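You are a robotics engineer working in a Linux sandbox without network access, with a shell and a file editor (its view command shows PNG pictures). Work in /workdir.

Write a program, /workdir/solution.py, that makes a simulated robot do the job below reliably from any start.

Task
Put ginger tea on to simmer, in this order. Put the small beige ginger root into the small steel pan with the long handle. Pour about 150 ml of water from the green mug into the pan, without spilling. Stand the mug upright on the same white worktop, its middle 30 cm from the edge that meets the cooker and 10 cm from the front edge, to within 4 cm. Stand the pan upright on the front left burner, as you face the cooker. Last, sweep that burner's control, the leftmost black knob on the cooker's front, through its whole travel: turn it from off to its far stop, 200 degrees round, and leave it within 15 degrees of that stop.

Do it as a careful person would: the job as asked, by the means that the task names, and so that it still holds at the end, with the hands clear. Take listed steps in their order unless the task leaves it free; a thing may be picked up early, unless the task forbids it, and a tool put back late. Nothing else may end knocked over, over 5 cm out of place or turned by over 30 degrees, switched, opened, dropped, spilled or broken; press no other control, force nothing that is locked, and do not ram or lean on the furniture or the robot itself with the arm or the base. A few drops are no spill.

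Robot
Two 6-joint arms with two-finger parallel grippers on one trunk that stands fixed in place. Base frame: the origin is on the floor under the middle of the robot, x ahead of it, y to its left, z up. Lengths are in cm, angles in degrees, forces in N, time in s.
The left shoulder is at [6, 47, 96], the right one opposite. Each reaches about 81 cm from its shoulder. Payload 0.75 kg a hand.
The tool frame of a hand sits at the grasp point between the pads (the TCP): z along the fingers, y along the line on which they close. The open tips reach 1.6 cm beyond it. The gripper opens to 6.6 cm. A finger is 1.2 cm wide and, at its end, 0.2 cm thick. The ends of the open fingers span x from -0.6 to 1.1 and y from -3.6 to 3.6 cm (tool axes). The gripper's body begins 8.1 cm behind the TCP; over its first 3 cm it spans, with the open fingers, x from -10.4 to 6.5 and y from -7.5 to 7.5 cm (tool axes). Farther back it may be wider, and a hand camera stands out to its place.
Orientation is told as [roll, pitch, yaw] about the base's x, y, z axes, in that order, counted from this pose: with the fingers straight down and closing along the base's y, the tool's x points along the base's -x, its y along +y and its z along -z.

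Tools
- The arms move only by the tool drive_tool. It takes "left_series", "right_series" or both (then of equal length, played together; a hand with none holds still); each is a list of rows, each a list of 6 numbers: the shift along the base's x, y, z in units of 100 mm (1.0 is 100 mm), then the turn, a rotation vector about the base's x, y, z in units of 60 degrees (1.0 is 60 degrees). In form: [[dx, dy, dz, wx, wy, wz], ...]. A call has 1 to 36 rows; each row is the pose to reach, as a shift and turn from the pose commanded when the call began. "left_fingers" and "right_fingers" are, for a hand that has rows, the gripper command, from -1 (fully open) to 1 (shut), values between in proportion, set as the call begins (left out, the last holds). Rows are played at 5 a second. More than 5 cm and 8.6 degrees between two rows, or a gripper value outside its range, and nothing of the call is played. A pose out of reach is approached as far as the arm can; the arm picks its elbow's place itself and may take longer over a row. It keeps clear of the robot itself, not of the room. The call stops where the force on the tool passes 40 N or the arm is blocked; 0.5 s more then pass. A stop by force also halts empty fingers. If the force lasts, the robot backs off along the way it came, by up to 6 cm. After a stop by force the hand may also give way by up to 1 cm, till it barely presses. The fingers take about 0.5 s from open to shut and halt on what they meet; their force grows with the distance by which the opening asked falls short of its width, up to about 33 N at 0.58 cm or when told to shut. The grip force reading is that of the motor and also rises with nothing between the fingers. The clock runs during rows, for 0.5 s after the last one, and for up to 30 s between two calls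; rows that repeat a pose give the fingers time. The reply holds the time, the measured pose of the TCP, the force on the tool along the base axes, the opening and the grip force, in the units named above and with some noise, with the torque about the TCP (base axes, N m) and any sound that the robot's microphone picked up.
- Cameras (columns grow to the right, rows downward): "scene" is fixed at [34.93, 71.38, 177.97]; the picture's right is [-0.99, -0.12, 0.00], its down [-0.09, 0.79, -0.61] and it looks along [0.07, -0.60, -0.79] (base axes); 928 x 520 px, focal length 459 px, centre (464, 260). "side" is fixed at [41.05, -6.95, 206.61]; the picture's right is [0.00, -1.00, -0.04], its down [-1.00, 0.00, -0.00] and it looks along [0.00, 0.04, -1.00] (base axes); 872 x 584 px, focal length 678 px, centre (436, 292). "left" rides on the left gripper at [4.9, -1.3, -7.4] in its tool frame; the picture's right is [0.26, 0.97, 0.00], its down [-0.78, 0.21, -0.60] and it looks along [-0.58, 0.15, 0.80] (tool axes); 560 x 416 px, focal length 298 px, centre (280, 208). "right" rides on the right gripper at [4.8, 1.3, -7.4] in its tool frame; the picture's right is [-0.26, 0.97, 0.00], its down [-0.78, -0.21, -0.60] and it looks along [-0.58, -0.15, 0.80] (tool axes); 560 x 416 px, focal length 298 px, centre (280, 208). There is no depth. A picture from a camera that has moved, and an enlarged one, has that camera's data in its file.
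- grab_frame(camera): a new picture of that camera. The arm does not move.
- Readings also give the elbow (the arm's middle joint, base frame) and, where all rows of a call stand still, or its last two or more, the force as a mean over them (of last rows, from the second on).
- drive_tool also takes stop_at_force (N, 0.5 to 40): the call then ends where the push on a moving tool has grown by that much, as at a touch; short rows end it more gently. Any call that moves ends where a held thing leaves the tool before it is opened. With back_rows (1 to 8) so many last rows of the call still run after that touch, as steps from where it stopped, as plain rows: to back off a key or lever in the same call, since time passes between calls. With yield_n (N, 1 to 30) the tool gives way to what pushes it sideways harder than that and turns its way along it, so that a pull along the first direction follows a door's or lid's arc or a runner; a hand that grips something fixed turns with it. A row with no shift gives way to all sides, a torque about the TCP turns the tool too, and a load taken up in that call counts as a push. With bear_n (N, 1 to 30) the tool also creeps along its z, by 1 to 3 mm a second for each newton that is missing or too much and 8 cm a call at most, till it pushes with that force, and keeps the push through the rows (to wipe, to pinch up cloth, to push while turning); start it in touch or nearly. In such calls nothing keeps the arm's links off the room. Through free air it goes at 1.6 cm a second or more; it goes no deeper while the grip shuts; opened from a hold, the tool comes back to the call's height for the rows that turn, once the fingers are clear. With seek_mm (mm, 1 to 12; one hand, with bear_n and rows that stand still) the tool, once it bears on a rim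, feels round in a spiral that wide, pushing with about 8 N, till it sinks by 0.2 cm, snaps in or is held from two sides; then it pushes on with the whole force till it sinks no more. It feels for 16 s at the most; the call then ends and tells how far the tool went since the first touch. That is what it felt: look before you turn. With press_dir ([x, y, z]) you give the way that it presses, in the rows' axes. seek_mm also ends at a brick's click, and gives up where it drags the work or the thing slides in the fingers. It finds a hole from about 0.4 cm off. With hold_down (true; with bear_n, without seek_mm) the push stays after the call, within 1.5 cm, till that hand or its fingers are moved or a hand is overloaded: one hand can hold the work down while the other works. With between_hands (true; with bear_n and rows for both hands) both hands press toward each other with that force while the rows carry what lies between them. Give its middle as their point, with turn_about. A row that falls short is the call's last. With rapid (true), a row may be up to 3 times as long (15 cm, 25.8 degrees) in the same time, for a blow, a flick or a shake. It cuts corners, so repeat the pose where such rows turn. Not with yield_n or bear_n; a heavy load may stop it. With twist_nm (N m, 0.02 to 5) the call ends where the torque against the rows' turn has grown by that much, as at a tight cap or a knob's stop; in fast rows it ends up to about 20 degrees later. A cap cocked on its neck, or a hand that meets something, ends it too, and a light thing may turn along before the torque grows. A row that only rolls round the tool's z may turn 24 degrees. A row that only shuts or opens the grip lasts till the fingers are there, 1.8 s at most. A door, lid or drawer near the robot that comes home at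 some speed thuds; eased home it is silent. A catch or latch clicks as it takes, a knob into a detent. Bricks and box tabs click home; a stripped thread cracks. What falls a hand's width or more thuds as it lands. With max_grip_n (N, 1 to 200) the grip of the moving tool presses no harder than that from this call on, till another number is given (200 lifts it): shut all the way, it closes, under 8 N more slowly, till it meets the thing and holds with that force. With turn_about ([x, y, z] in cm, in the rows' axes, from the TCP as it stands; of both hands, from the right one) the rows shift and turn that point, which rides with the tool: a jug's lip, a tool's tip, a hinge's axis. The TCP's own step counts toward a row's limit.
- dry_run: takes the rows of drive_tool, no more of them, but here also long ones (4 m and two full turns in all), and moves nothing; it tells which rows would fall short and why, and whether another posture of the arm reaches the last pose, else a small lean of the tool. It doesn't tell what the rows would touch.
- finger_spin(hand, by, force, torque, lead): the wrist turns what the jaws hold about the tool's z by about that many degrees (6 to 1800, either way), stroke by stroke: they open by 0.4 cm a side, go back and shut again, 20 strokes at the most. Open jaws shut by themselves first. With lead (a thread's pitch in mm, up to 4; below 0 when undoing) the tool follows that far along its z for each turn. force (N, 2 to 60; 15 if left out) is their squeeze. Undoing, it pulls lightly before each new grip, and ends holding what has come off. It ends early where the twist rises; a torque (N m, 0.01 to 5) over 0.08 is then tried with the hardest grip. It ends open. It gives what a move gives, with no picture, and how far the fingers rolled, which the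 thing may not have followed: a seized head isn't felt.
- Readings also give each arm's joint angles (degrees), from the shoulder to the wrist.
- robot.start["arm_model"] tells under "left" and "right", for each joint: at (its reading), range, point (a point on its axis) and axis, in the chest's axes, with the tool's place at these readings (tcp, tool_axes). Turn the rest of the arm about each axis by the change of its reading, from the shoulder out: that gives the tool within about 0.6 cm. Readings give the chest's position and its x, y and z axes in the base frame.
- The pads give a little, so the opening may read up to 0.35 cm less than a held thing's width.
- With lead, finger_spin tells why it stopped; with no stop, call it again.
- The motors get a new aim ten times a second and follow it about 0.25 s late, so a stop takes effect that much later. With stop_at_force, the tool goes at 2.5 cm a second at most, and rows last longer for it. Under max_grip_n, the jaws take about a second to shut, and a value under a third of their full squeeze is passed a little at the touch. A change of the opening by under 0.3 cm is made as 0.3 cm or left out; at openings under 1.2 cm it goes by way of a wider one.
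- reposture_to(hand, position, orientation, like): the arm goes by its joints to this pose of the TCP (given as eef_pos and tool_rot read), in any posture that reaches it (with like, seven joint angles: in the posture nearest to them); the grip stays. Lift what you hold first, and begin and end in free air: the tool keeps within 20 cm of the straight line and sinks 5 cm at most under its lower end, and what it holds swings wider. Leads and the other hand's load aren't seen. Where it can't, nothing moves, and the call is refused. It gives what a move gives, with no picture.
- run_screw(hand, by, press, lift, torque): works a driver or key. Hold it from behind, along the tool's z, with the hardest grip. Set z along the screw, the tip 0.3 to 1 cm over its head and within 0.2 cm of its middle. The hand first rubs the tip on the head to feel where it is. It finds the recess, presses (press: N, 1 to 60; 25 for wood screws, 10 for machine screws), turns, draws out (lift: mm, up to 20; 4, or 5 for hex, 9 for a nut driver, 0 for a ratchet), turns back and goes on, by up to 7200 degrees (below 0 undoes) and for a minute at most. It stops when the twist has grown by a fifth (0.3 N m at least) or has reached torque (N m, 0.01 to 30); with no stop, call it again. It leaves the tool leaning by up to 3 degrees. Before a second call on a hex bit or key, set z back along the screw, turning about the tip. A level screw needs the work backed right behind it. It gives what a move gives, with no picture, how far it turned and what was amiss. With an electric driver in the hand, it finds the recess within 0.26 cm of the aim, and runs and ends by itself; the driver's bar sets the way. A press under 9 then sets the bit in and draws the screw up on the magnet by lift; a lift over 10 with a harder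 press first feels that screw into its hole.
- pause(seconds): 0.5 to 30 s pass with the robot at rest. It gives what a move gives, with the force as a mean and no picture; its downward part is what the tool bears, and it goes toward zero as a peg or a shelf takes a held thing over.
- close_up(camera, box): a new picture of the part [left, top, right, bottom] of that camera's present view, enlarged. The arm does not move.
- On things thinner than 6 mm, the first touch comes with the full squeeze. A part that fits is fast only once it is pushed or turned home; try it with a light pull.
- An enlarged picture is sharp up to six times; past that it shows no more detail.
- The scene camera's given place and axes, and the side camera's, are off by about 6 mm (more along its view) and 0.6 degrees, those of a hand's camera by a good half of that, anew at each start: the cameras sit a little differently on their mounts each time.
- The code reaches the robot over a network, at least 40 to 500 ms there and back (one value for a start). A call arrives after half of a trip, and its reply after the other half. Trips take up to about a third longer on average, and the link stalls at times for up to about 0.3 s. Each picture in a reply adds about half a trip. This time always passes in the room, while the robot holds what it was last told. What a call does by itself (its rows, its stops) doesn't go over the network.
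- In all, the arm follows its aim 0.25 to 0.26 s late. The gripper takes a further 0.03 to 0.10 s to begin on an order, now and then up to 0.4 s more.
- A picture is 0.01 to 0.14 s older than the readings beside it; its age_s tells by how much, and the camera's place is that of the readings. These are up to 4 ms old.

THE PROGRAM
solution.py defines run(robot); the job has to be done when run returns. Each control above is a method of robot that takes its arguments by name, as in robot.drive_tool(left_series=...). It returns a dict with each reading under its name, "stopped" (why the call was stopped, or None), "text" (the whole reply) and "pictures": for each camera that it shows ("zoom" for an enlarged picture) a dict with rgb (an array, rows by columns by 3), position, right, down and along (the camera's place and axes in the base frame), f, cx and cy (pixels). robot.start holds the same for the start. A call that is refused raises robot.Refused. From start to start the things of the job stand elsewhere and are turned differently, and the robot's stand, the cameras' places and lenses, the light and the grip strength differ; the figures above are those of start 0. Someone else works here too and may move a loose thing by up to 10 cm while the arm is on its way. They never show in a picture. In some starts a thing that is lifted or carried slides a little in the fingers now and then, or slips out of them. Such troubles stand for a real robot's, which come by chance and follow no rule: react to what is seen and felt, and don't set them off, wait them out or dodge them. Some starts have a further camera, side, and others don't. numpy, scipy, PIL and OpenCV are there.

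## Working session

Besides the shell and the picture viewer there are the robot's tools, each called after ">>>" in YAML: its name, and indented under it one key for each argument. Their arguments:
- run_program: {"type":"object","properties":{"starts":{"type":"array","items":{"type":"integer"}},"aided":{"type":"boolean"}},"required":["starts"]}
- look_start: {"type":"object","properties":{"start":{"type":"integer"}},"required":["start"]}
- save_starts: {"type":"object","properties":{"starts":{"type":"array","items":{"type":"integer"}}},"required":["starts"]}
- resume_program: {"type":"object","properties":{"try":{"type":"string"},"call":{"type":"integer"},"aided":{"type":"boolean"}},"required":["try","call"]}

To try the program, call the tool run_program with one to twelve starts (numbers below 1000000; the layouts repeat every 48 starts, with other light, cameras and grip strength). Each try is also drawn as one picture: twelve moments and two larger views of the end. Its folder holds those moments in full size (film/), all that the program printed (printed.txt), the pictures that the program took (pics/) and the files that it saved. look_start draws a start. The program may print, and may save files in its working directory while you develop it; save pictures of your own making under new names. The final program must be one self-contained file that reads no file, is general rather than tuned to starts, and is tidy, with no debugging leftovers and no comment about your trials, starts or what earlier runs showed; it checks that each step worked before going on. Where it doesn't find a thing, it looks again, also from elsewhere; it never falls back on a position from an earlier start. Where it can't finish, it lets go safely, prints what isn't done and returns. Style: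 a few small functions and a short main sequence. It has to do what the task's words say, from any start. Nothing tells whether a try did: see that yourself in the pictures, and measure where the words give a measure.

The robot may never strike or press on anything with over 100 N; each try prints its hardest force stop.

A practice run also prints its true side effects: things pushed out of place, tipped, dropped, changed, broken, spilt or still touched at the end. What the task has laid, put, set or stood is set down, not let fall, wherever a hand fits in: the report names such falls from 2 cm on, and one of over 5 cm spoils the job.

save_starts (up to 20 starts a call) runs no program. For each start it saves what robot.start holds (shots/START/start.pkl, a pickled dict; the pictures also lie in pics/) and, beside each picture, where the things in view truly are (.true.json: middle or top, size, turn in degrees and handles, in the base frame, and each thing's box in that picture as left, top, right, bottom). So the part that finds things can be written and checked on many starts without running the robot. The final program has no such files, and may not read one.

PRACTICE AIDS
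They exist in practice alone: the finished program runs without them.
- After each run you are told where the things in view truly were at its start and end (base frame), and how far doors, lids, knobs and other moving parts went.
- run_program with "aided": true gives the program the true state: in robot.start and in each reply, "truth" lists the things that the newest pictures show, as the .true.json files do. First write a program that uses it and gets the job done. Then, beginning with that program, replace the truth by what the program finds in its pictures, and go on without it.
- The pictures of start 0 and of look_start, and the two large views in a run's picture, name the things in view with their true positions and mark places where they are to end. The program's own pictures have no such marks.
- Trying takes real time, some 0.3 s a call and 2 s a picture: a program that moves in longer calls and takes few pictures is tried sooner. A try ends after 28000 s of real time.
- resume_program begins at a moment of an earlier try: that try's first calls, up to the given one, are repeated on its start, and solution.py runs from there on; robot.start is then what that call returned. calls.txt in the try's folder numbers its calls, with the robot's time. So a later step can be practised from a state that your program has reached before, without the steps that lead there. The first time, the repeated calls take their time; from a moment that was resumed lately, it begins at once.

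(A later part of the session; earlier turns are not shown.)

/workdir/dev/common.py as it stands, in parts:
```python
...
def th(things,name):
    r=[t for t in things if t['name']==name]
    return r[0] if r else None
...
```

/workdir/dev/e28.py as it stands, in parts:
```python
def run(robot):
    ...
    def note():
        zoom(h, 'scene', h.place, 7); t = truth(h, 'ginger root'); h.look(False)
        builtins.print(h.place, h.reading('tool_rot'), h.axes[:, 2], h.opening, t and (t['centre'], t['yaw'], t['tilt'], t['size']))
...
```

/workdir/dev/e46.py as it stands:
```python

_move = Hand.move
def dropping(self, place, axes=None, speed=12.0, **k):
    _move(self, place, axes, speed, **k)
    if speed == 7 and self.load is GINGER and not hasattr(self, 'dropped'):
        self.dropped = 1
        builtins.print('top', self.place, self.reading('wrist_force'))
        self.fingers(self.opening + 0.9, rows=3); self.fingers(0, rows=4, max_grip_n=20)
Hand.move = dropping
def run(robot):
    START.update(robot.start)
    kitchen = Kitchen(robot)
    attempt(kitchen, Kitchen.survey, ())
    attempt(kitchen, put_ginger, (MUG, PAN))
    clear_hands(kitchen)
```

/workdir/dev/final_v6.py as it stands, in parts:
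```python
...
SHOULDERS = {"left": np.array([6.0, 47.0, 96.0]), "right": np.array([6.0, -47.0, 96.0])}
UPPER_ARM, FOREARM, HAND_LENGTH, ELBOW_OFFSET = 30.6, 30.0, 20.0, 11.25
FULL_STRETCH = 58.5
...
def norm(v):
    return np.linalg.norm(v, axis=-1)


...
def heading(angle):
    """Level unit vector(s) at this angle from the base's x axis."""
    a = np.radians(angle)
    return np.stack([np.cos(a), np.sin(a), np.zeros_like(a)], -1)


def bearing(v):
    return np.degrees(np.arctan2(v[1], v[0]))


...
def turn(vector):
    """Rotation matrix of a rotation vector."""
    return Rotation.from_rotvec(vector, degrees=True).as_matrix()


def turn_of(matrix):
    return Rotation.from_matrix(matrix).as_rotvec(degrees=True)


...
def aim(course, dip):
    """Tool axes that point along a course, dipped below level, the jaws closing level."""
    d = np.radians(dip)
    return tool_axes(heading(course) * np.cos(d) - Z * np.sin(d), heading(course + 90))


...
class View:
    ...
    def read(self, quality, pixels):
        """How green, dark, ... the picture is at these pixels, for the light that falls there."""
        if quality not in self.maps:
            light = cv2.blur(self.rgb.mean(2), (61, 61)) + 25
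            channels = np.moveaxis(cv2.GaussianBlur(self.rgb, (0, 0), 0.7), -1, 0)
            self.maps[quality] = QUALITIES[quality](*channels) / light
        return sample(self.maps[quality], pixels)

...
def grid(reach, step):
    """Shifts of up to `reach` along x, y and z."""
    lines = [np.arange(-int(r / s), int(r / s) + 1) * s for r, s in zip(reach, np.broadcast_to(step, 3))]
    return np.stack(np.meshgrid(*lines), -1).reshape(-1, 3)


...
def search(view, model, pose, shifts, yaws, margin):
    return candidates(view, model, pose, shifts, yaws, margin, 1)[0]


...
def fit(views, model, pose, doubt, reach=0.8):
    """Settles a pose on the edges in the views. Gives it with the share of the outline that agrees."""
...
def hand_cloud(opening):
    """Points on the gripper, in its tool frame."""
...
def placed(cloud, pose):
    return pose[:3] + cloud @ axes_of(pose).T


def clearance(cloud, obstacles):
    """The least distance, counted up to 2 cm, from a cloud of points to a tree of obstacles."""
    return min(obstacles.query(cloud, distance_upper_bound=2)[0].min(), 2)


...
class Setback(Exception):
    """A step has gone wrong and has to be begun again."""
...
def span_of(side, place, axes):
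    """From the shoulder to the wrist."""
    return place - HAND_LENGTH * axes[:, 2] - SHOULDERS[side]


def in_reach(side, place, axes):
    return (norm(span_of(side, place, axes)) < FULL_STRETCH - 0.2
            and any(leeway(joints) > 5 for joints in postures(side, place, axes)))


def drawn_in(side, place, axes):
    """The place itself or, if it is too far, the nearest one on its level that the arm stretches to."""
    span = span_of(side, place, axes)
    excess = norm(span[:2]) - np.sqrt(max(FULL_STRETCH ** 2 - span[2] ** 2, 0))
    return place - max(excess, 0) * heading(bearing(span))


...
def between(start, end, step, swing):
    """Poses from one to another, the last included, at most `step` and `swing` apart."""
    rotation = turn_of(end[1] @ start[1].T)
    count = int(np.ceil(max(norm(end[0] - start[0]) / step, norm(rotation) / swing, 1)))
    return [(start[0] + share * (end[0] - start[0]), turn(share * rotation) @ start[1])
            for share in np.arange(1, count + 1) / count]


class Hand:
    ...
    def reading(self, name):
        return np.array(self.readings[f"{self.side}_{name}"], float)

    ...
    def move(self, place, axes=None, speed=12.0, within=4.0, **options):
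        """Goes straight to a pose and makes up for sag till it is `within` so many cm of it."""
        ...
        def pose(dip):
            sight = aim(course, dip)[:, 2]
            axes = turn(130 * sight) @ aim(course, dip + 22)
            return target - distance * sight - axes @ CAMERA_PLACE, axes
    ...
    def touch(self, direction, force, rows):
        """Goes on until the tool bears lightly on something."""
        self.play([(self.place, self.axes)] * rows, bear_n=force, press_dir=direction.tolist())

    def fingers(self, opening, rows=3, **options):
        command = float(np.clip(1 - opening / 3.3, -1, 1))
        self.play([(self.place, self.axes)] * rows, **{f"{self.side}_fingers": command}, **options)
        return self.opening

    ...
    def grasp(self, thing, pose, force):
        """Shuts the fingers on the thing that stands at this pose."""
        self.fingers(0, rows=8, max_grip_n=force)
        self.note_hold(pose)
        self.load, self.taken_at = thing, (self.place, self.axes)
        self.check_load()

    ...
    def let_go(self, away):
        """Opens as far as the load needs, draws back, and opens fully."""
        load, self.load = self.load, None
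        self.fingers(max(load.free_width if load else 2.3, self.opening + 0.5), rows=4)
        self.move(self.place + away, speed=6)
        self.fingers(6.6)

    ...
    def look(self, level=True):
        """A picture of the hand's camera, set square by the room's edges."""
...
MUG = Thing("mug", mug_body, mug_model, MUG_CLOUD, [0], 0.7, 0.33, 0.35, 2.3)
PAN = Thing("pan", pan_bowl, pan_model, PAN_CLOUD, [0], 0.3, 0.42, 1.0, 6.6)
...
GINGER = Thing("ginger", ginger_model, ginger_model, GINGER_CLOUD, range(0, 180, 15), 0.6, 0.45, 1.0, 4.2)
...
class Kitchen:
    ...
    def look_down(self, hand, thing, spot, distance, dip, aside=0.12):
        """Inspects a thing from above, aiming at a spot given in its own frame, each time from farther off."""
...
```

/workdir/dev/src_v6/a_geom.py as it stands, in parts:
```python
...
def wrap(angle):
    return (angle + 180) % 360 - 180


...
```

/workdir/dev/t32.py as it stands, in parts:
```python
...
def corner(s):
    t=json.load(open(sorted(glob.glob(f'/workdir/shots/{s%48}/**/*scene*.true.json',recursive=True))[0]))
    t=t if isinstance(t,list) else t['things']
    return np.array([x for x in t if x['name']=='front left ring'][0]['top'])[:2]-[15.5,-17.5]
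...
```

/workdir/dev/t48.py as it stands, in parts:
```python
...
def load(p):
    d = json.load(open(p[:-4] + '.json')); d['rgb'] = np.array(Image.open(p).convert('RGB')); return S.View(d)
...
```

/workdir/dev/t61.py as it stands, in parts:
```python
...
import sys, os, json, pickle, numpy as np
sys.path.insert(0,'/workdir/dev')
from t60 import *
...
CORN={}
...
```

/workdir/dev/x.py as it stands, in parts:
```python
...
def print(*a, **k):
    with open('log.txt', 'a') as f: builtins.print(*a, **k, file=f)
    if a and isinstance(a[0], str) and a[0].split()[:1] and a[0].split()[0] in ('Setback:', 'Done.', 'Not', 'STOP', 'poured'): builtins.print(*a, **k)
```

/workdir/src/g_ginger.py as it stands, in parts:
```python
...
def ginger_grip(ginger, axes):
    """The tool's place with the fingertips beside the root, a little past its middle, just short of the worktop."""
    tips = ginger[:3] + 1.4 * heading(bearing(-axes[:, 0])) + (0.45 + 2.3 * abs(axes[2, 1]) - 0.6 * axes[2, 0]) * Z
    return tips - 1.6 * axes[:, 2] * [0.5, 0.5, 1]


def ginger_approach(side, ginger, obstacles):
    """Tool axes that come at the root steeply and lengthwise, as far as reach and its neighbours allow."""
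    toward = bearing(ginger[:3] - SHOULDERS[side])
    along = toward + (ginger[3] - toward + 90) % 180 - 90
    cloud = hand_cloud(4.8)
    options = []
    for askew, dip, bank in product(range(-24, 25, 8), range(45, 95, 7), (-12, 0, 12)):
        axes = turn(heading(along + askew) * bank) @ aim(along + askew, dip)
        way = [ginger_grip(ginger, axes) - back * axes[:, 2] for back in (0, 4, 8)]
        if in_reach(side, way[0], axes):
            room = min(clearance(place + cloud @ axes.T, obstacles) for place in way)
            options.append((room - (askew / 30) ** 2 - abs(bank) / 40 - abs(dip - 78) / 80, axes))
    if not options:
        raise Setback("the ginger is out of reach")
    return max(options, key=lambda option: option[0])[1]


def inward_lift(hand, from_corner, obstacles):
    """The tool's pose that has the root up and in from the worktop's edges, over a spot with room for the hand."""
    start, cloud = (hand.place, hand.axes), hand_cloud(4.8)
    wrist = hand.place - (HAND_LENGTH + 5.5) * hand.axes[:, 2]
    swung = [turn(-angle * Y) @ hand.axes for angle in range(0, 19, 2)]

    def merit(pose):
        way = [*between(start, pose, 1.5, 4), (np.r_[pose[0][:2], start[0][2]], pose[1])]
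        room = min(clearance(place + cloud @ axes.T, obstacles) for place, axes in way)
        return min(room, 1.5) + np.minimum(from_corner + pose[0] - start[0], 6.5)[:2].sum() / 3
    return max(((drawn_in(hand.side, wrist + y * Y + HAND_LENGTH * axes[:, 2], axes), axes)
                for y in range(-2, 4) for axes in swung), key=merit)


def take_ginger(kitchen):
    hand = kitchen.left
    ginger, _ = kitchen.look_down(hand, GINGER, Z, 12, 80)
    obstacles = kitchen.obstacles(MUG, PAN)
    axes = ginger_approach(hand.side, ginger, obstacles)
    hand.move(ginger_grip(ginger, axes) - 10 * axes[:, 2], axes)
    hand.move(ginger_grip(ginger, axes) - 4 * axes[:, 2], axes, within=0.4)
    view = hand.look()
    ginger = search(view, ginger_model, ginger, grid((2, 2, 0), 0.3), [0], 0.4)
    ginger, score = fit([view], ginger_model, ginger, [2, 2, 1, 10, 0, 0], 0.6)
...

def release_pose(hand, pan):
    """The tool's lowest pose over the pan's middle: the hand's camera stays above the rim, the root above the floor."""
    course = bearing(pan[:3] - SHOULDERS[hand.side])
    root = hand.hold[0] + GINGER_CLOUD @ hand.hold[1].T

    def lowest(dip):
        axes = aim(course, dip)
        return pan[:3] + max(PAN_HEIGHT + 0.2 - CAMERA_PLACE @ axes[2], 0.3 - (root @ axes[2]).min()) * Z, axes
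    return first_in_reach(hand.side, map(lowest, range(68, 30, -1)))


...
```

```bash
cd /workdir/dev && cat > ed.py <<'E'
s=open('../src/g_ginger.py').read()
a=s.index('def ginger_approach'); b=s.index('def release_pose')
s=s[:a]+'''def ginger_approach(side, ginger, obstacles):
    """Tool axes that come at the root steeply and lengthwise, as far as reach and room allow, with their opening."""
    toward = bearing(ginger[:3] - SHOULDERS[side])
    along = toward + (ginger[3] - toward + 90) % 180 - 90
    options = []
    for askew, dip, bank in product(range(-40, 41, 8), range(45, 95, 7), (-12, 0, 12)):
        axes, opening = turn(heading(along + askew) * bank) @ aim(along + askew, dip), max(4.8, 3.6 + abs(askew) / 17)
        way = [ginger_grip(ginger, axes) - back * axes[:, 2] for back in (0, 4, 8)]
        if in_reach(side, way[0], axes):
            cloud = hand_cloud(opening) @ axes.T
            room = min(clearance(place + cloud, obstacles) for place in way)
            awkward = (askew / 30) ** 2 + abs(bank) / 40 + abs(dip - 78) / 80
            if room > 0.35:
                options.append((1.7 * np.log(room) - awkward, axes, opening))
    if not options:
        raise Setback("the ginger is out of reach, or too close behind something")
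    return max(options, key=lambda option: option[0])[1:]


def inward_lift(hand, from_edge, obstacles):
    """The tool's pose that has the root up and in from the worktop's front edge, as far as reach and room allow."""
    start, cloud = (hand.place, hand.axes), hand_cloud(hand.opening)
    wrist = hand.place - (HAND_LENGTH + 5.5) * hand.axes[:, 2]
    wanted = np.clip(6.5 - from_edge, 0, max(FULL_STRETCH - norm(hand.span), 0) + 0.7)

    def merit(pose):
        room = min(clearance(place + cloud @ axes.T, obstacles) for place, axes in between(start, pose, 1.5, 4))
        return room - abs(pose[0][0] - start[0][0] - wanted) / 3
    swung = (turn(-angle * Y) @ hand.axes for angle in range(16))
    return max(((drawn_in(hand.side, wrist + HAND_LENGTH * axes[:, 2], axes), axes) for axes in swung), key=merit)


def take_ginger(kitchen):
    hand, obstacles = kitchen.left, kitchen.obstacles(MUG, PAN)
    ginger, _ = kitchen.look_down(hand, GINGER, Z, 12, 80)
    axes, opening = ginger_approach(hand.side, ginger, obstacles)
    hand.move(ginger_grip(ginger, axes) - 10 * axes[:, 2], axes)
    hand.move(ginger_grip(ginger, axes) - 4 * axes[:, 2], axes, within=0.4)
    view = hand.look()
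    ginger = search(view, ginger_model, ginger, grid((2, 2, 0), 0.3), [0], 0.4)
    ginger, score = fit([view], ginger_model, ginger, [2, 2, 1, 10, 0, 0], 0.6)
    print('near', ginger[:4], round(score, 2), turn_of(hand.skew), 'opening', opening)  #dbg
    if score < 0.35:
        raise Setback("the ginger isn't before the fingers")
    place = ginger_grip(ginger, axes)
    hand.move(place + 1.5 * Z, axes, speed=5, within=0.35, left_fingers=1 - opening / 3.3)
    hand.move(place, axes, speed=3, within=0.5)
    print('at ginger', hand.place - place, hand.reading('wrist_force'), axes[2])  #dbg
    hand.fingers(opening - 1.4)
    hand.touch(-Z, 3, 3)
    print('touched', hand.place - place, hand.reading('wrist_force'))  #dbg
    hand.grasp(GINGER, ginger, 20)
    print('gripped', hand.place - place, hand.opening)  #dbg
    if hand.opening > opening - 1.5:
        hand.let_go(5 * Z)
        raise Setback("the fingers have caught more than the ginger")
    del kitchen.poses["ginger"]
    hand.move(*inward_lift(hand, ginger[0] - kitchen.corner[0], obstacles), speed=7)
    print('lifted', hand.place - place)  #dbg


'''+s[b:]
open('../src/g_ginger.py','w').write(s)
E
python3 ed.py; cd ..; cat > dev/t62.py <<'E'
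import sys, json, numpy as np, types, time
sys.path.insert(0,'/workdir/dev')
from pv import *
from t61 import CORN
import final_v6 as OLD
np.set_printoptions(precision=1,suppress=True,linewidth=200)
for n in range(48):
    T=common.load(n)[1]; C=CORN[n]; g=th(T,'ginger root')
    ginger=np.r_[g['centre'][:2],91.4,g['yaw'],0,0]
    ob=cKDTree(np.vstack([placed(MUG.cloud,np.r_[C+[9,21,0],150,0,0]),placed(PAN.cloud,np.r_[C+[26,17,0],-125,0,0])]))
    t=time.time(); axes,op=ginger_approach('left',ginger,ob); t=time.time()-t; p=ginger_grip(ginger,axes); cl=hand_cloud(2.5)
    same=norm(turn_of(axes@OLD.ginger_approach('left',ginger,ob).T))
    q,B=inward_lift(types.SimpleNamespace(place=p,axes=axes,side='left',opening=2.5,span=span_of('left',p,axes)),ginger[0]-C[0],ob); s=q-p
    room=min(clearance(a+cl@b.T,ob) for a,b in between((p,axes),(q,B),0.5,2))
    again=[]
    for f in (0.5,1,1.4):
        g2=ginger+np.r_[f*s[0],s[1]*0.5,0,0,0,0]
        try:
            a2,o2=ginger_approach('left',g2,ob); again.append(min(clearance(ginger_grip(g2,a2)-b*a2[:,2]+hand_cloud(o2)@a2.T,ob) for b in (0,4,8)))
        except Setback: again.append(-1)
    print(n,C[:2],(ginger[:2]-C[:2]),'changed %.0f'%same,'op %.1f'%op,'shift',s,'room %.1f'%room,'again',np.array(again),'%.1fs'%t)
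E
OMP_NUM_THREADS=1 python3 dev/t62.py
```

```text
0 [41. -9.] [2.6 9.8] changed 0 op 4.8 shift [1.1 1.6 5.4] room 1.8 again [2. 2. 2.] 0.2s
1 [31. -9.] [2.5 6.1] changed 0 op 4.8 shift [1.2 1.8 5.4] room 2.0 again [2 2 2] 0.3s
2 [ 36. -14.] [2.5 7.4] changed 0 op 4.8 shift [1.  2.2 5.3] room 2.0 again [1.8 2.  2. ] 0.2s
3 [36.  6.] [3.  5.7] changed 0 op 4.8 shift [3.5 0.9 5.9] room 2.0 again [2 2 2] 0.4s
4 [31.  1.] [4.  8.2] changed 0 op 4.8 shift [2.5 1.  5.5] room 2.0 again [2.  2.  1.7] 0.4s
5 [31.  1.] [2.6 5.4] changed 0 op 4.8 shift [4.  0.9 5.6] room 2.0 again [2 2 2] 0.4s
6 [ 31. -19.] [3.6 8.8] changed 0 op 4.8 shift [0.7 2.2 5.4] room 1.5 again [1.5 1.6 1.5] 0.2s
7 [31.  1.] [3.1 9.7] changed 0 op 4.8 shift [3.4 0.9 5.5] room 1.8 again [2 2 2] 0.4s
8 [41. -9.] [2.6 6. ] changed 0 op 4.8 shift [1.  2.5 4.9] room 2.0 again [2.  1.8 1.7] 0.1s
9 [ 31. -19.] [3.2 9.1] changed 0 op 4.8 shift [1.4 2.1 5.9] room 2.0 again [1.6 1.2 1. ] 0.2s
10 [31.  1.] [3.8 6.3] changed 0 op 4.8 shift [2.8 0.9 5.6] room 2.0 again [2 2 2] 0.5s
11 [31.  1.] [3.2 6.7] changed 0 op 4.8 shift [3.1 1.  5.6] room 2.0 again [2. 2. 2.] 0.4s
12 [31.  1.] [2.8 5.8] changed 0 op 4.8 shift [3.6 0.9 5.6] room 2.0 again [2. 2. 2.] 0.4s
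13 [31.  1.] [1.7 4.7] changed 0 op 4.8 shift [4.9 0.9 5.9] room 2.0 again [2 2 2] 0.4s
14 [31.  1.] [3.3 6.7] changed 0 op 4.8 shift [3.  0.9 5.5] room 2.0 again [2 2 2] 0.4s
15 [31.  1.] [3.8 7.1] changed 0 op 4.8 shift [2.7 1.  5.6] room 2.0 again [2. 2. 2.] 0.4s
16 [31.  1.] [2.4 4.7] changed 0 op 4.8 shift [4.  0.9 6.3] room 2.0 again [2 2 2] 0.4s
17 [36.  1.] [3.3 7.2] changed 0 op 4.8 shift [3.3 0.9 5.5] room 2.0 again [2.  1.8 2. ] 0.4s
18 [31.  1.] [2.8 7. ] changed 0 op 4.8 shift [3.6 0.9 6.2] room 2.0 again [2 2 2] 0.4s
19 [31.  1.] [ 2.7 10. ] changed 0 op 4.8 shift [3.8 0.9 5.5] room 1.7 again [2 2 2] 0.5s
20 [36.  1.] [ 3.5 10.9] changed 0 op 4.8 shift [3.1 0.3 5.8] room 1.9 again [1.9 2.  1.7] 0.4s
21 [36.  6.] [2.3 5.3] changed 0 op 4.8 shift [4.1 1.  5.8] room 2.0 again [2. 2. 2.] 0.4s
22 [41. -9.] [ 2.7 10.2] changed 0 op 4.8 shift [1.2 0.8 6.1] room 2.0 again [2.  2.  1.6] 0.3s
23 [31.  6.] [ 2.2 10.6] changed 0 op 4.8 shift [4.4 0.3 6.1] room 1.9 again [2 2 2] 0.4s
24 [31. -9.] [2.2 5.7] changed 0 op 4.8 shift [1.5 1.3 5.5] room 2.0 again [2 2 2] 0.3s
25 [41. -9.] [ 2.6 10.6] changed 0 op 4.8 shift [1.7 0.7 6.3] room 2.0 again [2.  2.  1.2] 0.3s
26 [31.  1.] [2.7 7.1] changed 0 op 4.8 shift [3.7 0.9 5.5] room 2.0 again [2. 2. 2.] 0.4s
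27 [36. -4.] [2.2 8.4] changed 0 op 4.8 shift [4.4 0.9 6.3] room 2.0 again [2 2 2] 0.4s
28 [31.  1.] [2.6 5. ] changed 0 op 4.8 shift [4.  0.9 5.9] room 2.0 again [2 2 2] 0.4s
29 [36.  6.] [1.8 5. ] changed 0 op 4.8 shift [4.7 0.9 6.1] room 2.0 again [2.  2.  1.9] 0.4s
30 [41. -9.] [3.2 6.2] changed 0 op 4.8 shift [0.7 2.8 4.9] room 1.9 again [2.  2.  1.9] 0.2s
31 [36.  6.] [2.6 4.8] changed 0 op 4.8 shift [3.8 1.  5.7] room 2.0 again [2 2 2] 0.4s
32 [31.  1.] [3.3 6.9] changed 0 op 4.8 shift [3.3 0.9 5.8] room 2.0 again [2.  2.  1.9] 0.4s
33 [31.  1.] [1.8 8.2] changed 0 op 4.8 shift [4.8 1.  6. ] room 2.0 again [2.  1.9 1.8] 0.4s
34 [31.  1.] [2.6 5.7] changed 0 op 4.8 shift [4.  0.9 6.2] room 2.0 again [2 2 2] 0.4s
35 [31.  1.] [3.5 9.3] changed 0 op 4.8 shift [2.9 0.9 5.8] room 2.0 again [2.  2.  1.8] 0.4s
36 [41. -9.] [2.8 7.2] changed 0 op 4.8 shift [1.4 1.7 5.7] room 2.0 again [2 2 2] 0.1s
37 [36. -4.] [2.2 8.6] changed 0 op 4.8 shift [4.4 0.9 5.6] room 2.0 again [2.  1.7 2. ] 0.3s
38 [36.  6.] [2.5 5.1] changed 0 op 4.8 shift [4.1 0.9 6.2] room 2.0 again [2. 2. 2.] 0.4s
39 [36.  6.] [3.1 6.6] changed 0 op 4.8 shift [3.4 0.9 5.5] room 2.0 again [2 2 2] 0.4s
40 [31.  1.] [ 3.5 10.4] changed 0 op 4.8 shift [2.8 0.9 5.8] room 1.6 again [2.  1.8 2. ] 0.4s
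41 [36.  6.] [2.7 3.1] changed 0 op 4.8 shift [4.  0.9 6.3] room 2.0 again [2 2 2] 0.4s
42 [36.  6.] [3.1 7.9] changed 0 op 4.8 shift [3.5 0.9 5.7] room 2.0 again [2 2 2] 0.4s
43 [31. -4.] [2.3 8.2] changed 0 op 4.8 shift [4.1 0.9 5.5] room 2.0 again [2.  1.9 2. ] 0.4s
44 [36.  1.] [3.4 3. ] changed 0 op 4.8 shift [3.  1.6 5.8] room 2.0 again [2 2 2] 0.4s
45 [31. -9.] [3.6 8.4] changed 0 op 4.8 shift [2.8 1.  5.6] room 2.0 again [2.  2.  1.7] 0.3s
46 [ 36. -14.] [3.3 7.1] changed 0 op 4.8 shift [1.9 2.3 5.6] room 2.0 again [2.  2.  1.9] 0.1s
47 [31.  1.] [2.9 6.7] changed 0 op 4.8 shift [3.5 0.9 5.4] room 2.0 again [2 2 2] 0.4s
```

```bash
cd /workdir && cat >> dev/e46.py <<'E'

_approach = ginger_approach
CALLS = []
def ginger_approach(side, ginger, obstacles):
    CALLS.append(1)
    if len(CALLS) == 2 and norm(ginger[:2] - SHOULDERS[side][:2]) < 56:
        sign = 1 if int(ginger[0] * 100) % 2 else -1
        axes, _ = _approach(side, ginger + np.r_[0, 0, 0, 40 * sign, 0, 0], obstacles)
        builtins.print('askew', round(wrap(2 * (bearing(axes[:, 1]) + 90 - ginger[3])) / 2))
        return axes, 5.95
    return _approach(side, ginger, obstacles)
E
dev/mk.sh src/z_main.py dev/e46.py
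```

```text
built
```

>>> run_program:
  starts: [8,2,6,30,22,13,41,19]
  aided: true

```text
start 8: the program ran to its end; ended at 260 s after 215 calls; force stops 0; side effects: mug tipped; spilled 190 ml or g; something was spilt; ginger root was let fall 4 cm into its place; picture: runs/102_start8/film.png
truly, at the start (base frame, cm): ginger root middle [43.6, -3.0, 92.4], turned 64.0 degrees; milk pan middle [61.9, 1.9, 96.3], turned -125.0 degrees; mug middle [48.4, 12.9, 96.1], turned 150.0 degrees; left worktop top [54.0, 23.0, 91.4], turned -90.0 degrees; front left ring top [56.5, -26.5, 94.6], turned -90.0 degrees; front left knob middle [36.8, -22.9, 85.3], turned to 0.0 degrees (shut 0.0, open 200.0); back right knob middle [36.8, -60.0, 85.3], turned to 0.0 degrees (shut 0.0, open 200.0); back left knob middle [36.8, -34.0, 85.3], turned to 0.0 degrees (shut 0.0, open 200.0); front right knob middle [36.8, -71.1, 85.3], turned to 0.0 degrees (shut 0.0, open 200.0); burner cap middle [56.5, -67.5, 92.7], turned -90.0 degrees; burner cap middle [56.5, -26.5, 92.7], turned -90.0 degrees
truly, at the end (base frame, cm): ginger root middle [65.9, 10.5, 93.2], turned 167.0 degrees; milk pan middle [62.3, 1.6, 96.3], turned -128.0 degrees; mug middle [52.3, 11.8, 94.5], turned 140.0 degrees; left worktop top [54.0, 23.0, 91.4], turned -90.0 degrees; front left ring top [56.5, -26.5, 94.6], turned -90.0 degrees; front left knob middle [36.8, -22.9, 85.3], turned to 0.0 degrees (shut 0.0, open 200.0); back right knob middle [36.8, -60.0, 85.3], turned to 0.0 degrees (shut 0.0, open 200.0); back left knob middle [36.8, -34.0, 85.3], turned to 0.0 degrees (shut 0.0, open 200.0); front right knob middle [36.8, -71.1, 85.3], turned to 0.0 degrees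 (shut 0.0, open 200.0); burner cap middle [56.5, -67.5, 92.7], turned -90.0 degrees; burner cap middle [56.5, -26.5, 92.7], turned -90.0 degrees
truly, parts that move: front left knob turns from 0 (shut) to 200 (open) degrees: 0 at the start, 0 to 0 on the way, 0 at the end; back right knob turns from 0 (shut) to 200 (open) degrees: 0 at the start, 0 to 0 on the way, 0 at the end; back left knob turns from 0 (shut) to 200 (open) degrees: 0 at the start, 0 to 0 on the way, 0 at the end; front right knob turns from 0 (shut) to 200 (open) degrees: 0 at the start, 0 to 0 on the way, 0 at the end; utensil drawer slides from 0 (shut) to 400 (open) mm: 0 at the start, 0 to 0 on the way, 0 at the end
top [44.82 -2.15 95.15] [ 19.5 -23.5   0.7]
Setback: the ginger isn't between the fingers
STOP stopped in row 7 (left hand): the held thing left the tool; the commanded p
Setback: the ginger isn't between the fingers
Setback: the ginger doesn't show in the pan
Setback: the ginger wasn't found
Setback: the ginger wasn't found
Setback: the ginger wasn't found

start 2: the program ran to its end; ended at 104 s after 78 calls; force stops 0; side effects: none; picture: runs/102_start2/film.png
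truly, at the start (base frame, cm): ginger root middle [38.5, -6.6, 92.4], turned 97.0 degrees; milk pan middle [56.9, -3.2, 96.3], turned -125.0 degrees; mug middle [43.5, 7.9, 96.1], turned 150.0 degrees; left worktop top [49.0, 18.0, 91.4], turned -90.0 degrees; front left ring top [51.5, -31.5, 94.6], turned -90.0 degrees; front left knob middle [31.8, -27.9, 85.3], turned to 0.0 degrees (shut 0.0, open 200.0); burner cap middle [51.5, -31.5, 92.7], turned -90.0 degrees; back left knob middle [31.8, -39.0, 85.3], turned to 0.0 degrees (shut 0.0, open 200.0)
truly, at the end (base frame, cm): ginger root middle [59.7, 3.3, 93.0], turned 134.0 degrees; milk pan middle [56.9, -3.1, 96.3], turned -124.0 degrees; mug middle [43.5, 7.9, 96.1], turned 150.0 degrees; left worktop top [49.0, 18.0, 91.4], turned -90.0 degrees; front left ring top [51.5, -31.5, 94.6], turned -90.0 degrees; front left knob middle [31.8, -27.9, 85.3], turned to 0.0 degrees (shut 0.0, open 200.0); back left knob middle [31.8, -39.0, 85.3], turned to 0.0 degrees (shut 0.0, open 200.0); back right knob middle [31.8, -65.0, 85.3], turned to 0.0 degrees (shut 0.0, open 200.0); burner cap middle [51.5, -31.5, 92.7], turned -90.0 degrees; burner cap middle [51.5, -72.5, 92.7], turned -90.0 degrees; front right knob middle [31.8, -76.1, 85.3], turned to 0.0 degrees (shut 0.0, open 200.0); left hob grate middle [63.1, -34.4, 92.7], turned -90.0 degrees
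truly, parts that move: front left knob turns from 0 (shut) to 200 (open) degrees: 0 at the start, 0 to 0 on the way, 0 at the end; back left knob turns from 0 (shut) to 200 (open) degrees: 0 at the start, 0 to 0 on the way, 0 at the end; back right knob turns from 0 (shut) to 200 (open) degrees: 0 at the start, 0 to 0 on the way, 0 at the end; front right knob turns from 0 (shut) to 200 (open) degrees: 0 at the start, 0 to 0 on the way, 0 at the end; utensil drawer slides from 0 (shut) to 400 (open) mm: 0 at the start, 0 to 0 on the way, 0 at the end
top [41.24 -5.63 97.53] [ 13.5 -21.2   0.2]
Setback: the ginger isn't between the fingers

start 6: the program ran to its end; ended at 134 s after 87 calls; force stops 0; side effects: ginger root was let fall 2 cm into its place; picture: runs/102_start6/film.png
truly, at the start (base frame, cm): ginger root middle [34.6, -10.2, 92.4], turned 92.0 degrees; milk pan middle [51.9, -8.2, 96.3], turned -125.0 degrees; mug middle [38.4, 2.9, 96.1], turned 150.0 degrees; left worktop top [44.0, 13.0, 91.4], turned -90.0 degrees; front left ring top [46.5, -36.5, 94.6], turned -90.0 degrees; front left knob middle [26.8, -32.9, 85.3], turned to 0.0 degrees (shut 0.0, open 200.0); burner cap middle [46.5, -36.5, 92.7], turned -90.0 degrees; pink gerbera middle [71.2, -11.4, 115.6], turned -90.0 degrees; back left knob middle [26.8, -44.0, 85.3], turned to 0.0 degrees (shut 0.0, open 200.0)
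truly, at the end (base frame, cm): ginger root middle [55.3, -2.0, 92.9], turned 122.0 degrees; milk pan middle [52.0, -8.2, 96.3], turned -123.0 degrees; mug middle [38.4, 2.9, 96.1], turned 150.0 degrees; left worktop top [44.0, 13.0, 91.4], turned -90.0 degrees; front left ring top [46.5, -36.5, 94.6], turned -90.0 degrees; front left knob middle [26.8, -32.9, 85.3], turned to 0.0 degrees (shut 0.0, open 200.0); back left knob middle [26.8, -44.0, 85.3], turned to 0.0 degrees (shut 0.0, open 200.0); burner cap middle [46.5, -36.5, 92.7], turned -90.0 degrees; left hob grate middle [58.1, -39.4, 92.7], turned -90.0 degrees; back right knob middle [26.8, -70.0, 85.3], turned to 0.0 degrees (shut 0.0, open 200.0); burner cap middle [46.5, -77.5, 92.7], turned -90.0 degrees
truly, parts that move: front left knob turns from 0 (shut) to 200 (open) degrees: 0 at the start, 0 to 0 on the way, 0 at the end; back left knob turns from 0 (shut) to 200 (open) degrees: 0 at the start, 0 to 0 on the way, 0 at the end; back right knob turns from 0 (shut) to 200 (open) degrees: 0 at the start, 0 to 0 on the way, 0 at the end; utensil drawer slides from 0 (shut) to 400 (open) mm: 0 at the start, 0 to 0 on the way, 0 at the end
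top [35.92 -8.35 96.59] [ 14.3 -28.4   2.9]
Setback: the ginger isn't between the fingers
Setback: the ginger is out of reach, or too close behind something

start 30: the program ran to its end; ended at 112 s after 76 calls; force stops 0; side effects: ginger root was let fall 3 cm into its place; picture: runs/102_start30/film.png
truly, at the start (base frame, cm): ginger root middle [44.2, -2.8, 92.4], turned -79.0 degrees; milk pan middle [61.9, 1.9, 96.3], turned -125.0 degrees; mug middle [48.4, 12.9, 96.1], turned 150.0 degrees; left worktop top [54.0, 23.0, 91.4], turned -90.0 degrees; front left ring top [56.5, -26.5, 94.6], turned -90.0 degrees; front left knob middle [36.8, -22.9, 85.3], turned to 0.0 degrees (shut 0.0, open 200.0); back left knob middle [36.8, -34.0, 85.3], turned to 0.0 degrees (shut 0.0, open 200.0); back right knob middle [36.8, -60.0, 85.3], turned to 0.0 degrees (shut 0.0, open 200.0); front right knob middle [36.8, -71.1, 85.3], turned to 0.0 degrees (shut 0.0, open 200.0); burner cap middle [56.5, -26.5, 92.7], turned -90.0 degrees; burner cap middle [56.5, -67.5, 92.7], turned -90.0 degrees
truly, at the end (base frame, cm): ginger root middle [66.4, 6.3, 92.9], turned -42.0 degrees; milk pan middle [61.8, 1.9, 96.3], turned -126.0 degrees; mug middle [48.4, 12.9, 96.1], turned 150.0 degrees; left worktop top [54.0, 23.0, 91.4], turned -90.0 degrees; front left ring top [56.5, -26.5, 94.6], turned -90.0 degrees; front left knob middle [36.8, -22.9, 85.3], turned to 0.0 degrees (shut 0.0, open 200.0); back right knob middle [36.8, -60.0, 85.3], turned to 0.0 degrees (shut 0.0, open 200.0); back left knob middle [36.8, -34.0, 85.3], turned to 0.0 degrees (shut 0.0, open 200.0); front right knob middle [36.8, -71.1, 85.3], turned to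 0.0 degrees (shut 0.0, open 200.0); burner cap middle [56.5, -67.5, 92.7], turned -90.0 degrees; burner cap middle [56.5, -26.5, 92.7], turned -90.0 degrees
truly, parts that move: front left knob turns from 0 (shut) to 200 (open) degrees: 0 at the start, 0 to 0 on the way, 0 at the end; back left knob turns from 0 (shut) to 200 (open) degrees: 0 at the start, 0 to 0 on the way, 0 at the end; back right knob turns from 0 (shut) to 200 (open) degrees: 0 at the start, 0 to 0 on the way, 0 at the end; front right knob turns from 0 (shut) to 200 (open) degrees: 0 at the start, 0 to 0 on the way, 0 at the end; utensil drawer slides from 0 (shut) to 400 (open) mm: 0 at the start, 0 to 0 on the way, 0 at the end
top [46.17 -1.57 96.24] [ 13.6 -15.1  -2. ]
Setback: the ginger isn't between the fingers

start 22: the program ran to its end; ended at 98 s after 68 calls; force stops 0; side effects: ginger root was let fall 3 cm into its place; picture: runs/102_start22/film.png
truly, at the start (base frame, cm): ginger root middle [43.7, 1.2, 92.4], turned -77.0 degrees; milk pan middle [61.9, 1.9, 96.3], turned -125.0 degrees; mug middle [48.4, 12.9, 96.1], turned 150.0 degrees; left worktop top [54.0, 23.0, 91.4], turned -90.0 degrees; front left ring top [56.5, -26.5, 94.6], turned -90.0 degrees; front left knob middle [36.8, -22.9, 85.3], turned to 0.0 degrees (shut 0.0, open 200.0); back right knob middle [36.8, -60.0, 85.3], turned to 0.0 degrees (shut 0.0, open 200.0); back left knob middle [36.8, -34.0, 85.3], turned to 0.0 degrees (shut 0.0, open 200.0); front right knob middle [36.8, -71.1, 85.3], turned to 0.0 degrees (shut 0.0, open 200.0); burner cap middle [56.5, -67.5, 92.7], turned -90.0 degrees; burner cap middle [56.5, -26.5, 92.7], turned -90.0 degrees
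truly, at the end (base frame, cm): ginger root middle [66.0, 6.4, 92.9], turned -20.0 degrees; milk pan middle [61.9, 1.9, 96.3], turned -125.0 degrees; mug middle [48.4, 12.9, 96.1], turned 150.0 degrees; left worktop top [54.0, 23.0, 91.4], turned -90.0 degrees; front left ring top [56.5, -26.5, 94.6], turned -90.0 degrees; front left knob middle [36.8, -22.9, 85.3], turned to 0.0 degrees (shut 0.0, open 200.0); back right knob middle [36.8, -60.0, 85.3], turned to 0.0 degrees (shut 0.0, open 200.0); back left knob middle [36.8, -34.0, 85.3], turned to 0.0 degrees (shut 0.0, open 200.0); front right knob middle [36.8, -71.1, 85.3], turned to 0.0 degrees (shut 0.0, open 200.0); burner cap middle [56.5, -67.5, 92.7], turned -90.0 degrees; burner cap middle [56.5, -26.5, 92.7], turned -90.0 degrees
truly, parts that move: front left knob turns from 0 (shut) to 200 (open) degrees: 0 at the start, 0 to 0 on the way, 0 at the end; back right knob turns from 0 (shut) to 200 (open) degrees: 0 at the start, 0 to 0 on the way, 0 at the end; back left knob turns from 0 (shut) to 200 (open) degrees: 0 at the start, 0 to 0 on the way, 0 at the end; front right knob turns from 0 (shut) to 200 (open) degrees: 0 at the start, 0 to 0 on the way, 0 at the end; utensil drawer slides from 0 (shut) to 400 (open) mm: 0 at the start, 0 to 0 on the way, 0 at the end
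top [45.2   1.05 96.58] [-0.6  2.5 -9.8]
Setback: the ginger isn't between the fingers

start 13: the program ran to its end; ended at 111 s after 75 calls; force stops 0; side effects: none; picture: runs/102_start13/film.png
truly, at the start (base frame, cm): ginger root middle [32.7, 5.7, 92.4], turned -99.0 degrees; milk pan middle [51.9, 11.9, 96.3], turned -125.0 degrees; mug middle [38.4, 22.9, 96.1], turned 150.0 degrees; left worktop top [44.0, 33.0, 91.4], turned -90.0 degrees; front left ring top [46.5, -16.5, 94.6], turned -90.0 degrees; front left knob middle [26.8, -12.9, 85.3], turned to 0.0 degrees (shut 0.0, open 200.0); burner cap middle [46.5, -57.5, 92.7], turned -90.0 degrees; back right knob middle [26.8, -50.0, 85.3], turned to 0.0 degrees (shut 0.0, open 200.0); front right knob middle [26.8, -61.1, 85.3], turned to 0.0 degrees (shut 0.0, open 200.0); right hob grate middle [58.2, -54.6, 92.7], turned -90.0 degrees; back left knob middle [26.8, -24.0, 85.3], turned to 0.0 degrees (shut 0.0, open 200.0); pink gerbera middle [71.2, 8.6, 115.6], turned -90.0 degrees; burner cap middle [46.5, -16.5, 92.7], turned -90.0 degrees; pink gerbera middle [71.4, 13.8, 115.3], turned -90.0 degrees; apple middle [65.5, 25.2, 97.5], turned -104.0 degrees; left hob grate middle [58.2, -19.4, 92.7], turned -90.0 degrees
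truly, at the end (base frame, cm): ginger root middle [54.0, 19.6, 92.9], turned 151.0 degrees; milk pan middle [51.9, 11.6, 96.3], turned -119.0 degrees; mug middle [38.4, 22.9, 96.1], turned 150.0 degrees; left worktop top [44.0, 33.0, 91.4], turned -90.0 degrees; front left ring top [46.5, -16.5, 94.6], turned -90.0 degrees; front left knob middle [26.8, -12.9, 85.3], turned to 0.0 degrees (shut 0.0, open 200.0); burner cap middle [46.5, -57.5, 92.7], turned -90.0 degrees; back right knob middle [26.8, -50.0, 85.3], turned to 0.0 degrees (shut 0.0, open 200.0); front right knob middle [26.8, -61.1, 85.3], turned to 0.0 degrees (shut 0.0, open 200.0); right hob grate middle [58.2, -54.6, 92.7], turned -90.0 degrees; back left knob middle [26.8, -24.0, 85.3], turned to 0.0 degrees (shut 0.0, open 200.0); burner cap middle [46.5, -16.5, 92.7], turned -90.0 degrees; orange middle [64.9, 39.8, 98.0], turned -54.0 degrees; left hob grate middle [58.2, -19.4, 92.7], turned -90.0 degrees
truly, parts that move: front left knob turns from 0 (shut) to 200 (open) degrees: 0 at the start, 0 to 0 on the way, 0 at the end; back right knob turns from 0 (shut) to 200 (open) degrees: 0 at the start, 0 to 0 on the way, 0 at the end; front right knob turns from 0 (shut) to 200 (open) degrees: 0 at the start, 0 to 0 on the way, 0 at the end; back left knob turns from 0 (shut) to 200 (open) degrees: 0 at the start, 0 to 0 on the way, 0 at the end; utensil drawer slides from 0 (shut) to 400 (open) mm: 0 at the start, 0 to 0 on the way, 0 at the end
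top [37.04  5.55 96.79] [ 0.  -0.2 -8.4]
Setback: the ginger isn't between the fingers
askew -40

start 41: the program ran to its end; ended at 107 s after 78 calls; force stops 0; side effects: none; picture: runs/102_start41/film.png
truly, at the start (base frame, cm): ginger root middle [38.7, 9.1, 92.4], turned 117.0 degrees; milk pan middle [56.9, 16.9, 96.3], turned -125.0 degrees; mug middle [43.4, 27.9, 96.1], turned 150.0 degrees; left worktop top [49.0, 38.0, 91.4], turned -90.0 degrees; front left ring top [51.5, -11.5, 94.6], turned -90.0 degrees; front left knob middle [31.8, -7.9, 85.3], turned to 0.0 degrees (shut 0.0, open 200.0); back right knob middle [31.8, -45.0, 85.3], turned to 0.0 degrees (shut 0.0, open 200.0); front right knob middle [31.8, -56.1, 85.3], turned to 0.0 degrees (shut 0.0, open 200.0); burner cap middle [51.5, -52.5, 92.7], turned -90.0 degrees; right hob grate middle [63.2, -49.6, 92.7], turned -90.0 degrees; back left knob middle [31.8, -19.0, 85.3], turned to 0.0 degrees (shut 0.0, open 200.0)
truly, at the end (base frame, cm): ginger root middle [58.9, 23.1, 92.9], turned 146.0 degrees; milk pan middle [56.9, 16.9, 96.3], turned -125.0 degrees; mug middle [43.4, 27.9, 96.1], turned 150.0 degrees; left worktop top [49.0, 38.0, 91.4], turned -90.0 degrees; front left ring top [51.5, -11.5, 94.6], turned -90.0 degrees; front left knob middle [31.8, -7.9, 85.3], turned to 0.0 degrees (shut 0.0, open 200.0); back right knob middle [31.8, -45.0, 85.3], turned to 0.0 degrees (shut 0.0, open 200.0); front right knob middle [31.8, -56.1, 85.3], turned to 0.0 degrees (shut 0.0, open 200.0); burner cap middle [51.5, -52.5, 92.7], turned -90.0 degrees; right hob grate middle [63.2, -49.6, 92.7], turned -90.0 degrees; back left knob middle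 [31.8, -19.0, 85.3], turned to 0.0 degrees (shut 0.0, open 200.0)
truly, parts that move: front left knob turns from 0 (shut) to 200 (open) degrees: 0 at the start, 0 to 0 on the way, 0 at the end; back right knob turns from 0 (shut) to 200 (open) degrees: 0 at the start, 0 to 0 on the way, 0 at the end; front right knob turns from 0 (shut) to 200 (open) degrees: 0 at the start, 0 to 0 on the way, 0 at the end; back left knob turns from 0 (shut) to 200 (open) degrees: 0 at the start, 0 to 0 on the way, 0 at the end; utensil drawer slides from 0 (shut) to 400 (open) mm: 0 at the start, 0 to 0 on the way, 0 at the end
top [42.78  8.73 96.68] [ 2.4 -0.3 -8. ]
Setback: the ginger isn't between the fingers
askew -40

start 19: the program ran to its end; ended at 120 s after 82 calls; force stops 0; side effects: none; picture: runs/102_start19/film.png
truly, at the start (base frame, cm): ginger root middle [33.7, 11.0, 92.4], turned 77.0 degrees; milk pan middle [51.9, 11.9, 96.3], turned -125.0 degrees; mug middle [38.4, 22.9, 96.1], turned 150.0 degrees; left worktop top [44.0, 33.0, 91.4], turned -90.0 degrees; front left ring top [46.5, -16.5, 94.6], turned -90.0 degrees; front left knob middle [26.8, -12.9, 85.3], turned to 0.0 degrees (shut 0.0, open 200.0); burner cap middle [46.5, -57.5, 92.7], turned -90.0 degrees; back right knob middle [26.8, -50.0, 85.3], turned to 0.0 degrees (shut 0.0, open 200.0); front right knob middle [26.8, -61.1, 85.3], turned to 0.0 degrees (shut 0.0, open 200.0); right hob grate middle [58.2, -54.6, 92.7], turned -90.0 degrees; back left knob middle [26.8, -24.0, 85.3], turned to 0.0 degrees (shut 0.0, open 200.0); pink gerbera middle [71.2, 8.6, 115.6], turned -90.0 degrees; burner cap middle [46.5, -16.5, 92.7], turned -90.0 degrees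; pink gerbera middle [71.4, 13.8, 115.3], turned -90.0 degrees; apple middle [65.5, 25.2, 97.5], turned -104.0 degrees; left hob grate middle [58.2, -19.4, 92.7], turned -90.0 degrees
truly, at the end (base frame, cm): ginger root middle [54.5, 18.6, 92.9], turned -19.0 degrees; milk pan middle [51.9, 11.9, 96.3], turned -125.0 degrees; mug middle [38.4, 22.9, 96.1], turned 150.0 degrees; left worktop top [44.0, 33.0, 91.4], turned -90.0 degrees; front left ring top [46.5, -16.5, 94.6], turned -90.0 degrees; front left knob middle [26.8, -12.9, 85.3], turned to 0.0 degrees (shut 0.0, open 200.0); burner cap middle [46.5, -57.5, 92.7], turned -90.0 degrees; back right knob middle [26.8, -50.0, 85.3], turned to 0.0 degrees (shut 0.0, open 200.0); front right knob middle [26.8, -61.1, 85.3], turned to 0.0 degrees (shut 0.0, open 200.0); right hob grate middle [58.2, -54.6, 92.7], turned -90.0 degrees; back left knob middle [26.8, -24.0, 85.3], turned to 0.0 degrees (shut 0.0, open 200.0); burner cap middle [46.5, -16.5, 92.7], turned -90.0 degrees; orange middle [64.9, 39.8, 98.0], turned -54.0 degrees; left hob grate middle [58.2, -19.4, 92.7], turned -90.0 degrees
truly, parts that move: front left knob turns from 0 (shut) to 200 (open) degrees: 0 at the start, 0 to 0 on the way, 0 at the end; back right knob turns from 0 (shut) to 200 (open) degrees: 0 at the start, 0 to 0 on the way, 0 at the end; front right knob turns from 0 (shut) to 200 (open) degrees: 0 at the start, 0 to 0 on the way, 0 at the end; back left knob turns from 0 (shut) to 200 (open) degrees: 0 at the start, 0 to 0 on the way, 0 at the end; utensil drawer slides from 0 (shut) to 400 (open) mm: 0 at the start, 0 to 0 on the way, 0 at the end
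top [37.26 10.48 96.08] [ 0.6 -1.3 -8.2]
Setback: the ginger isn't between the fingers
askew -32
```

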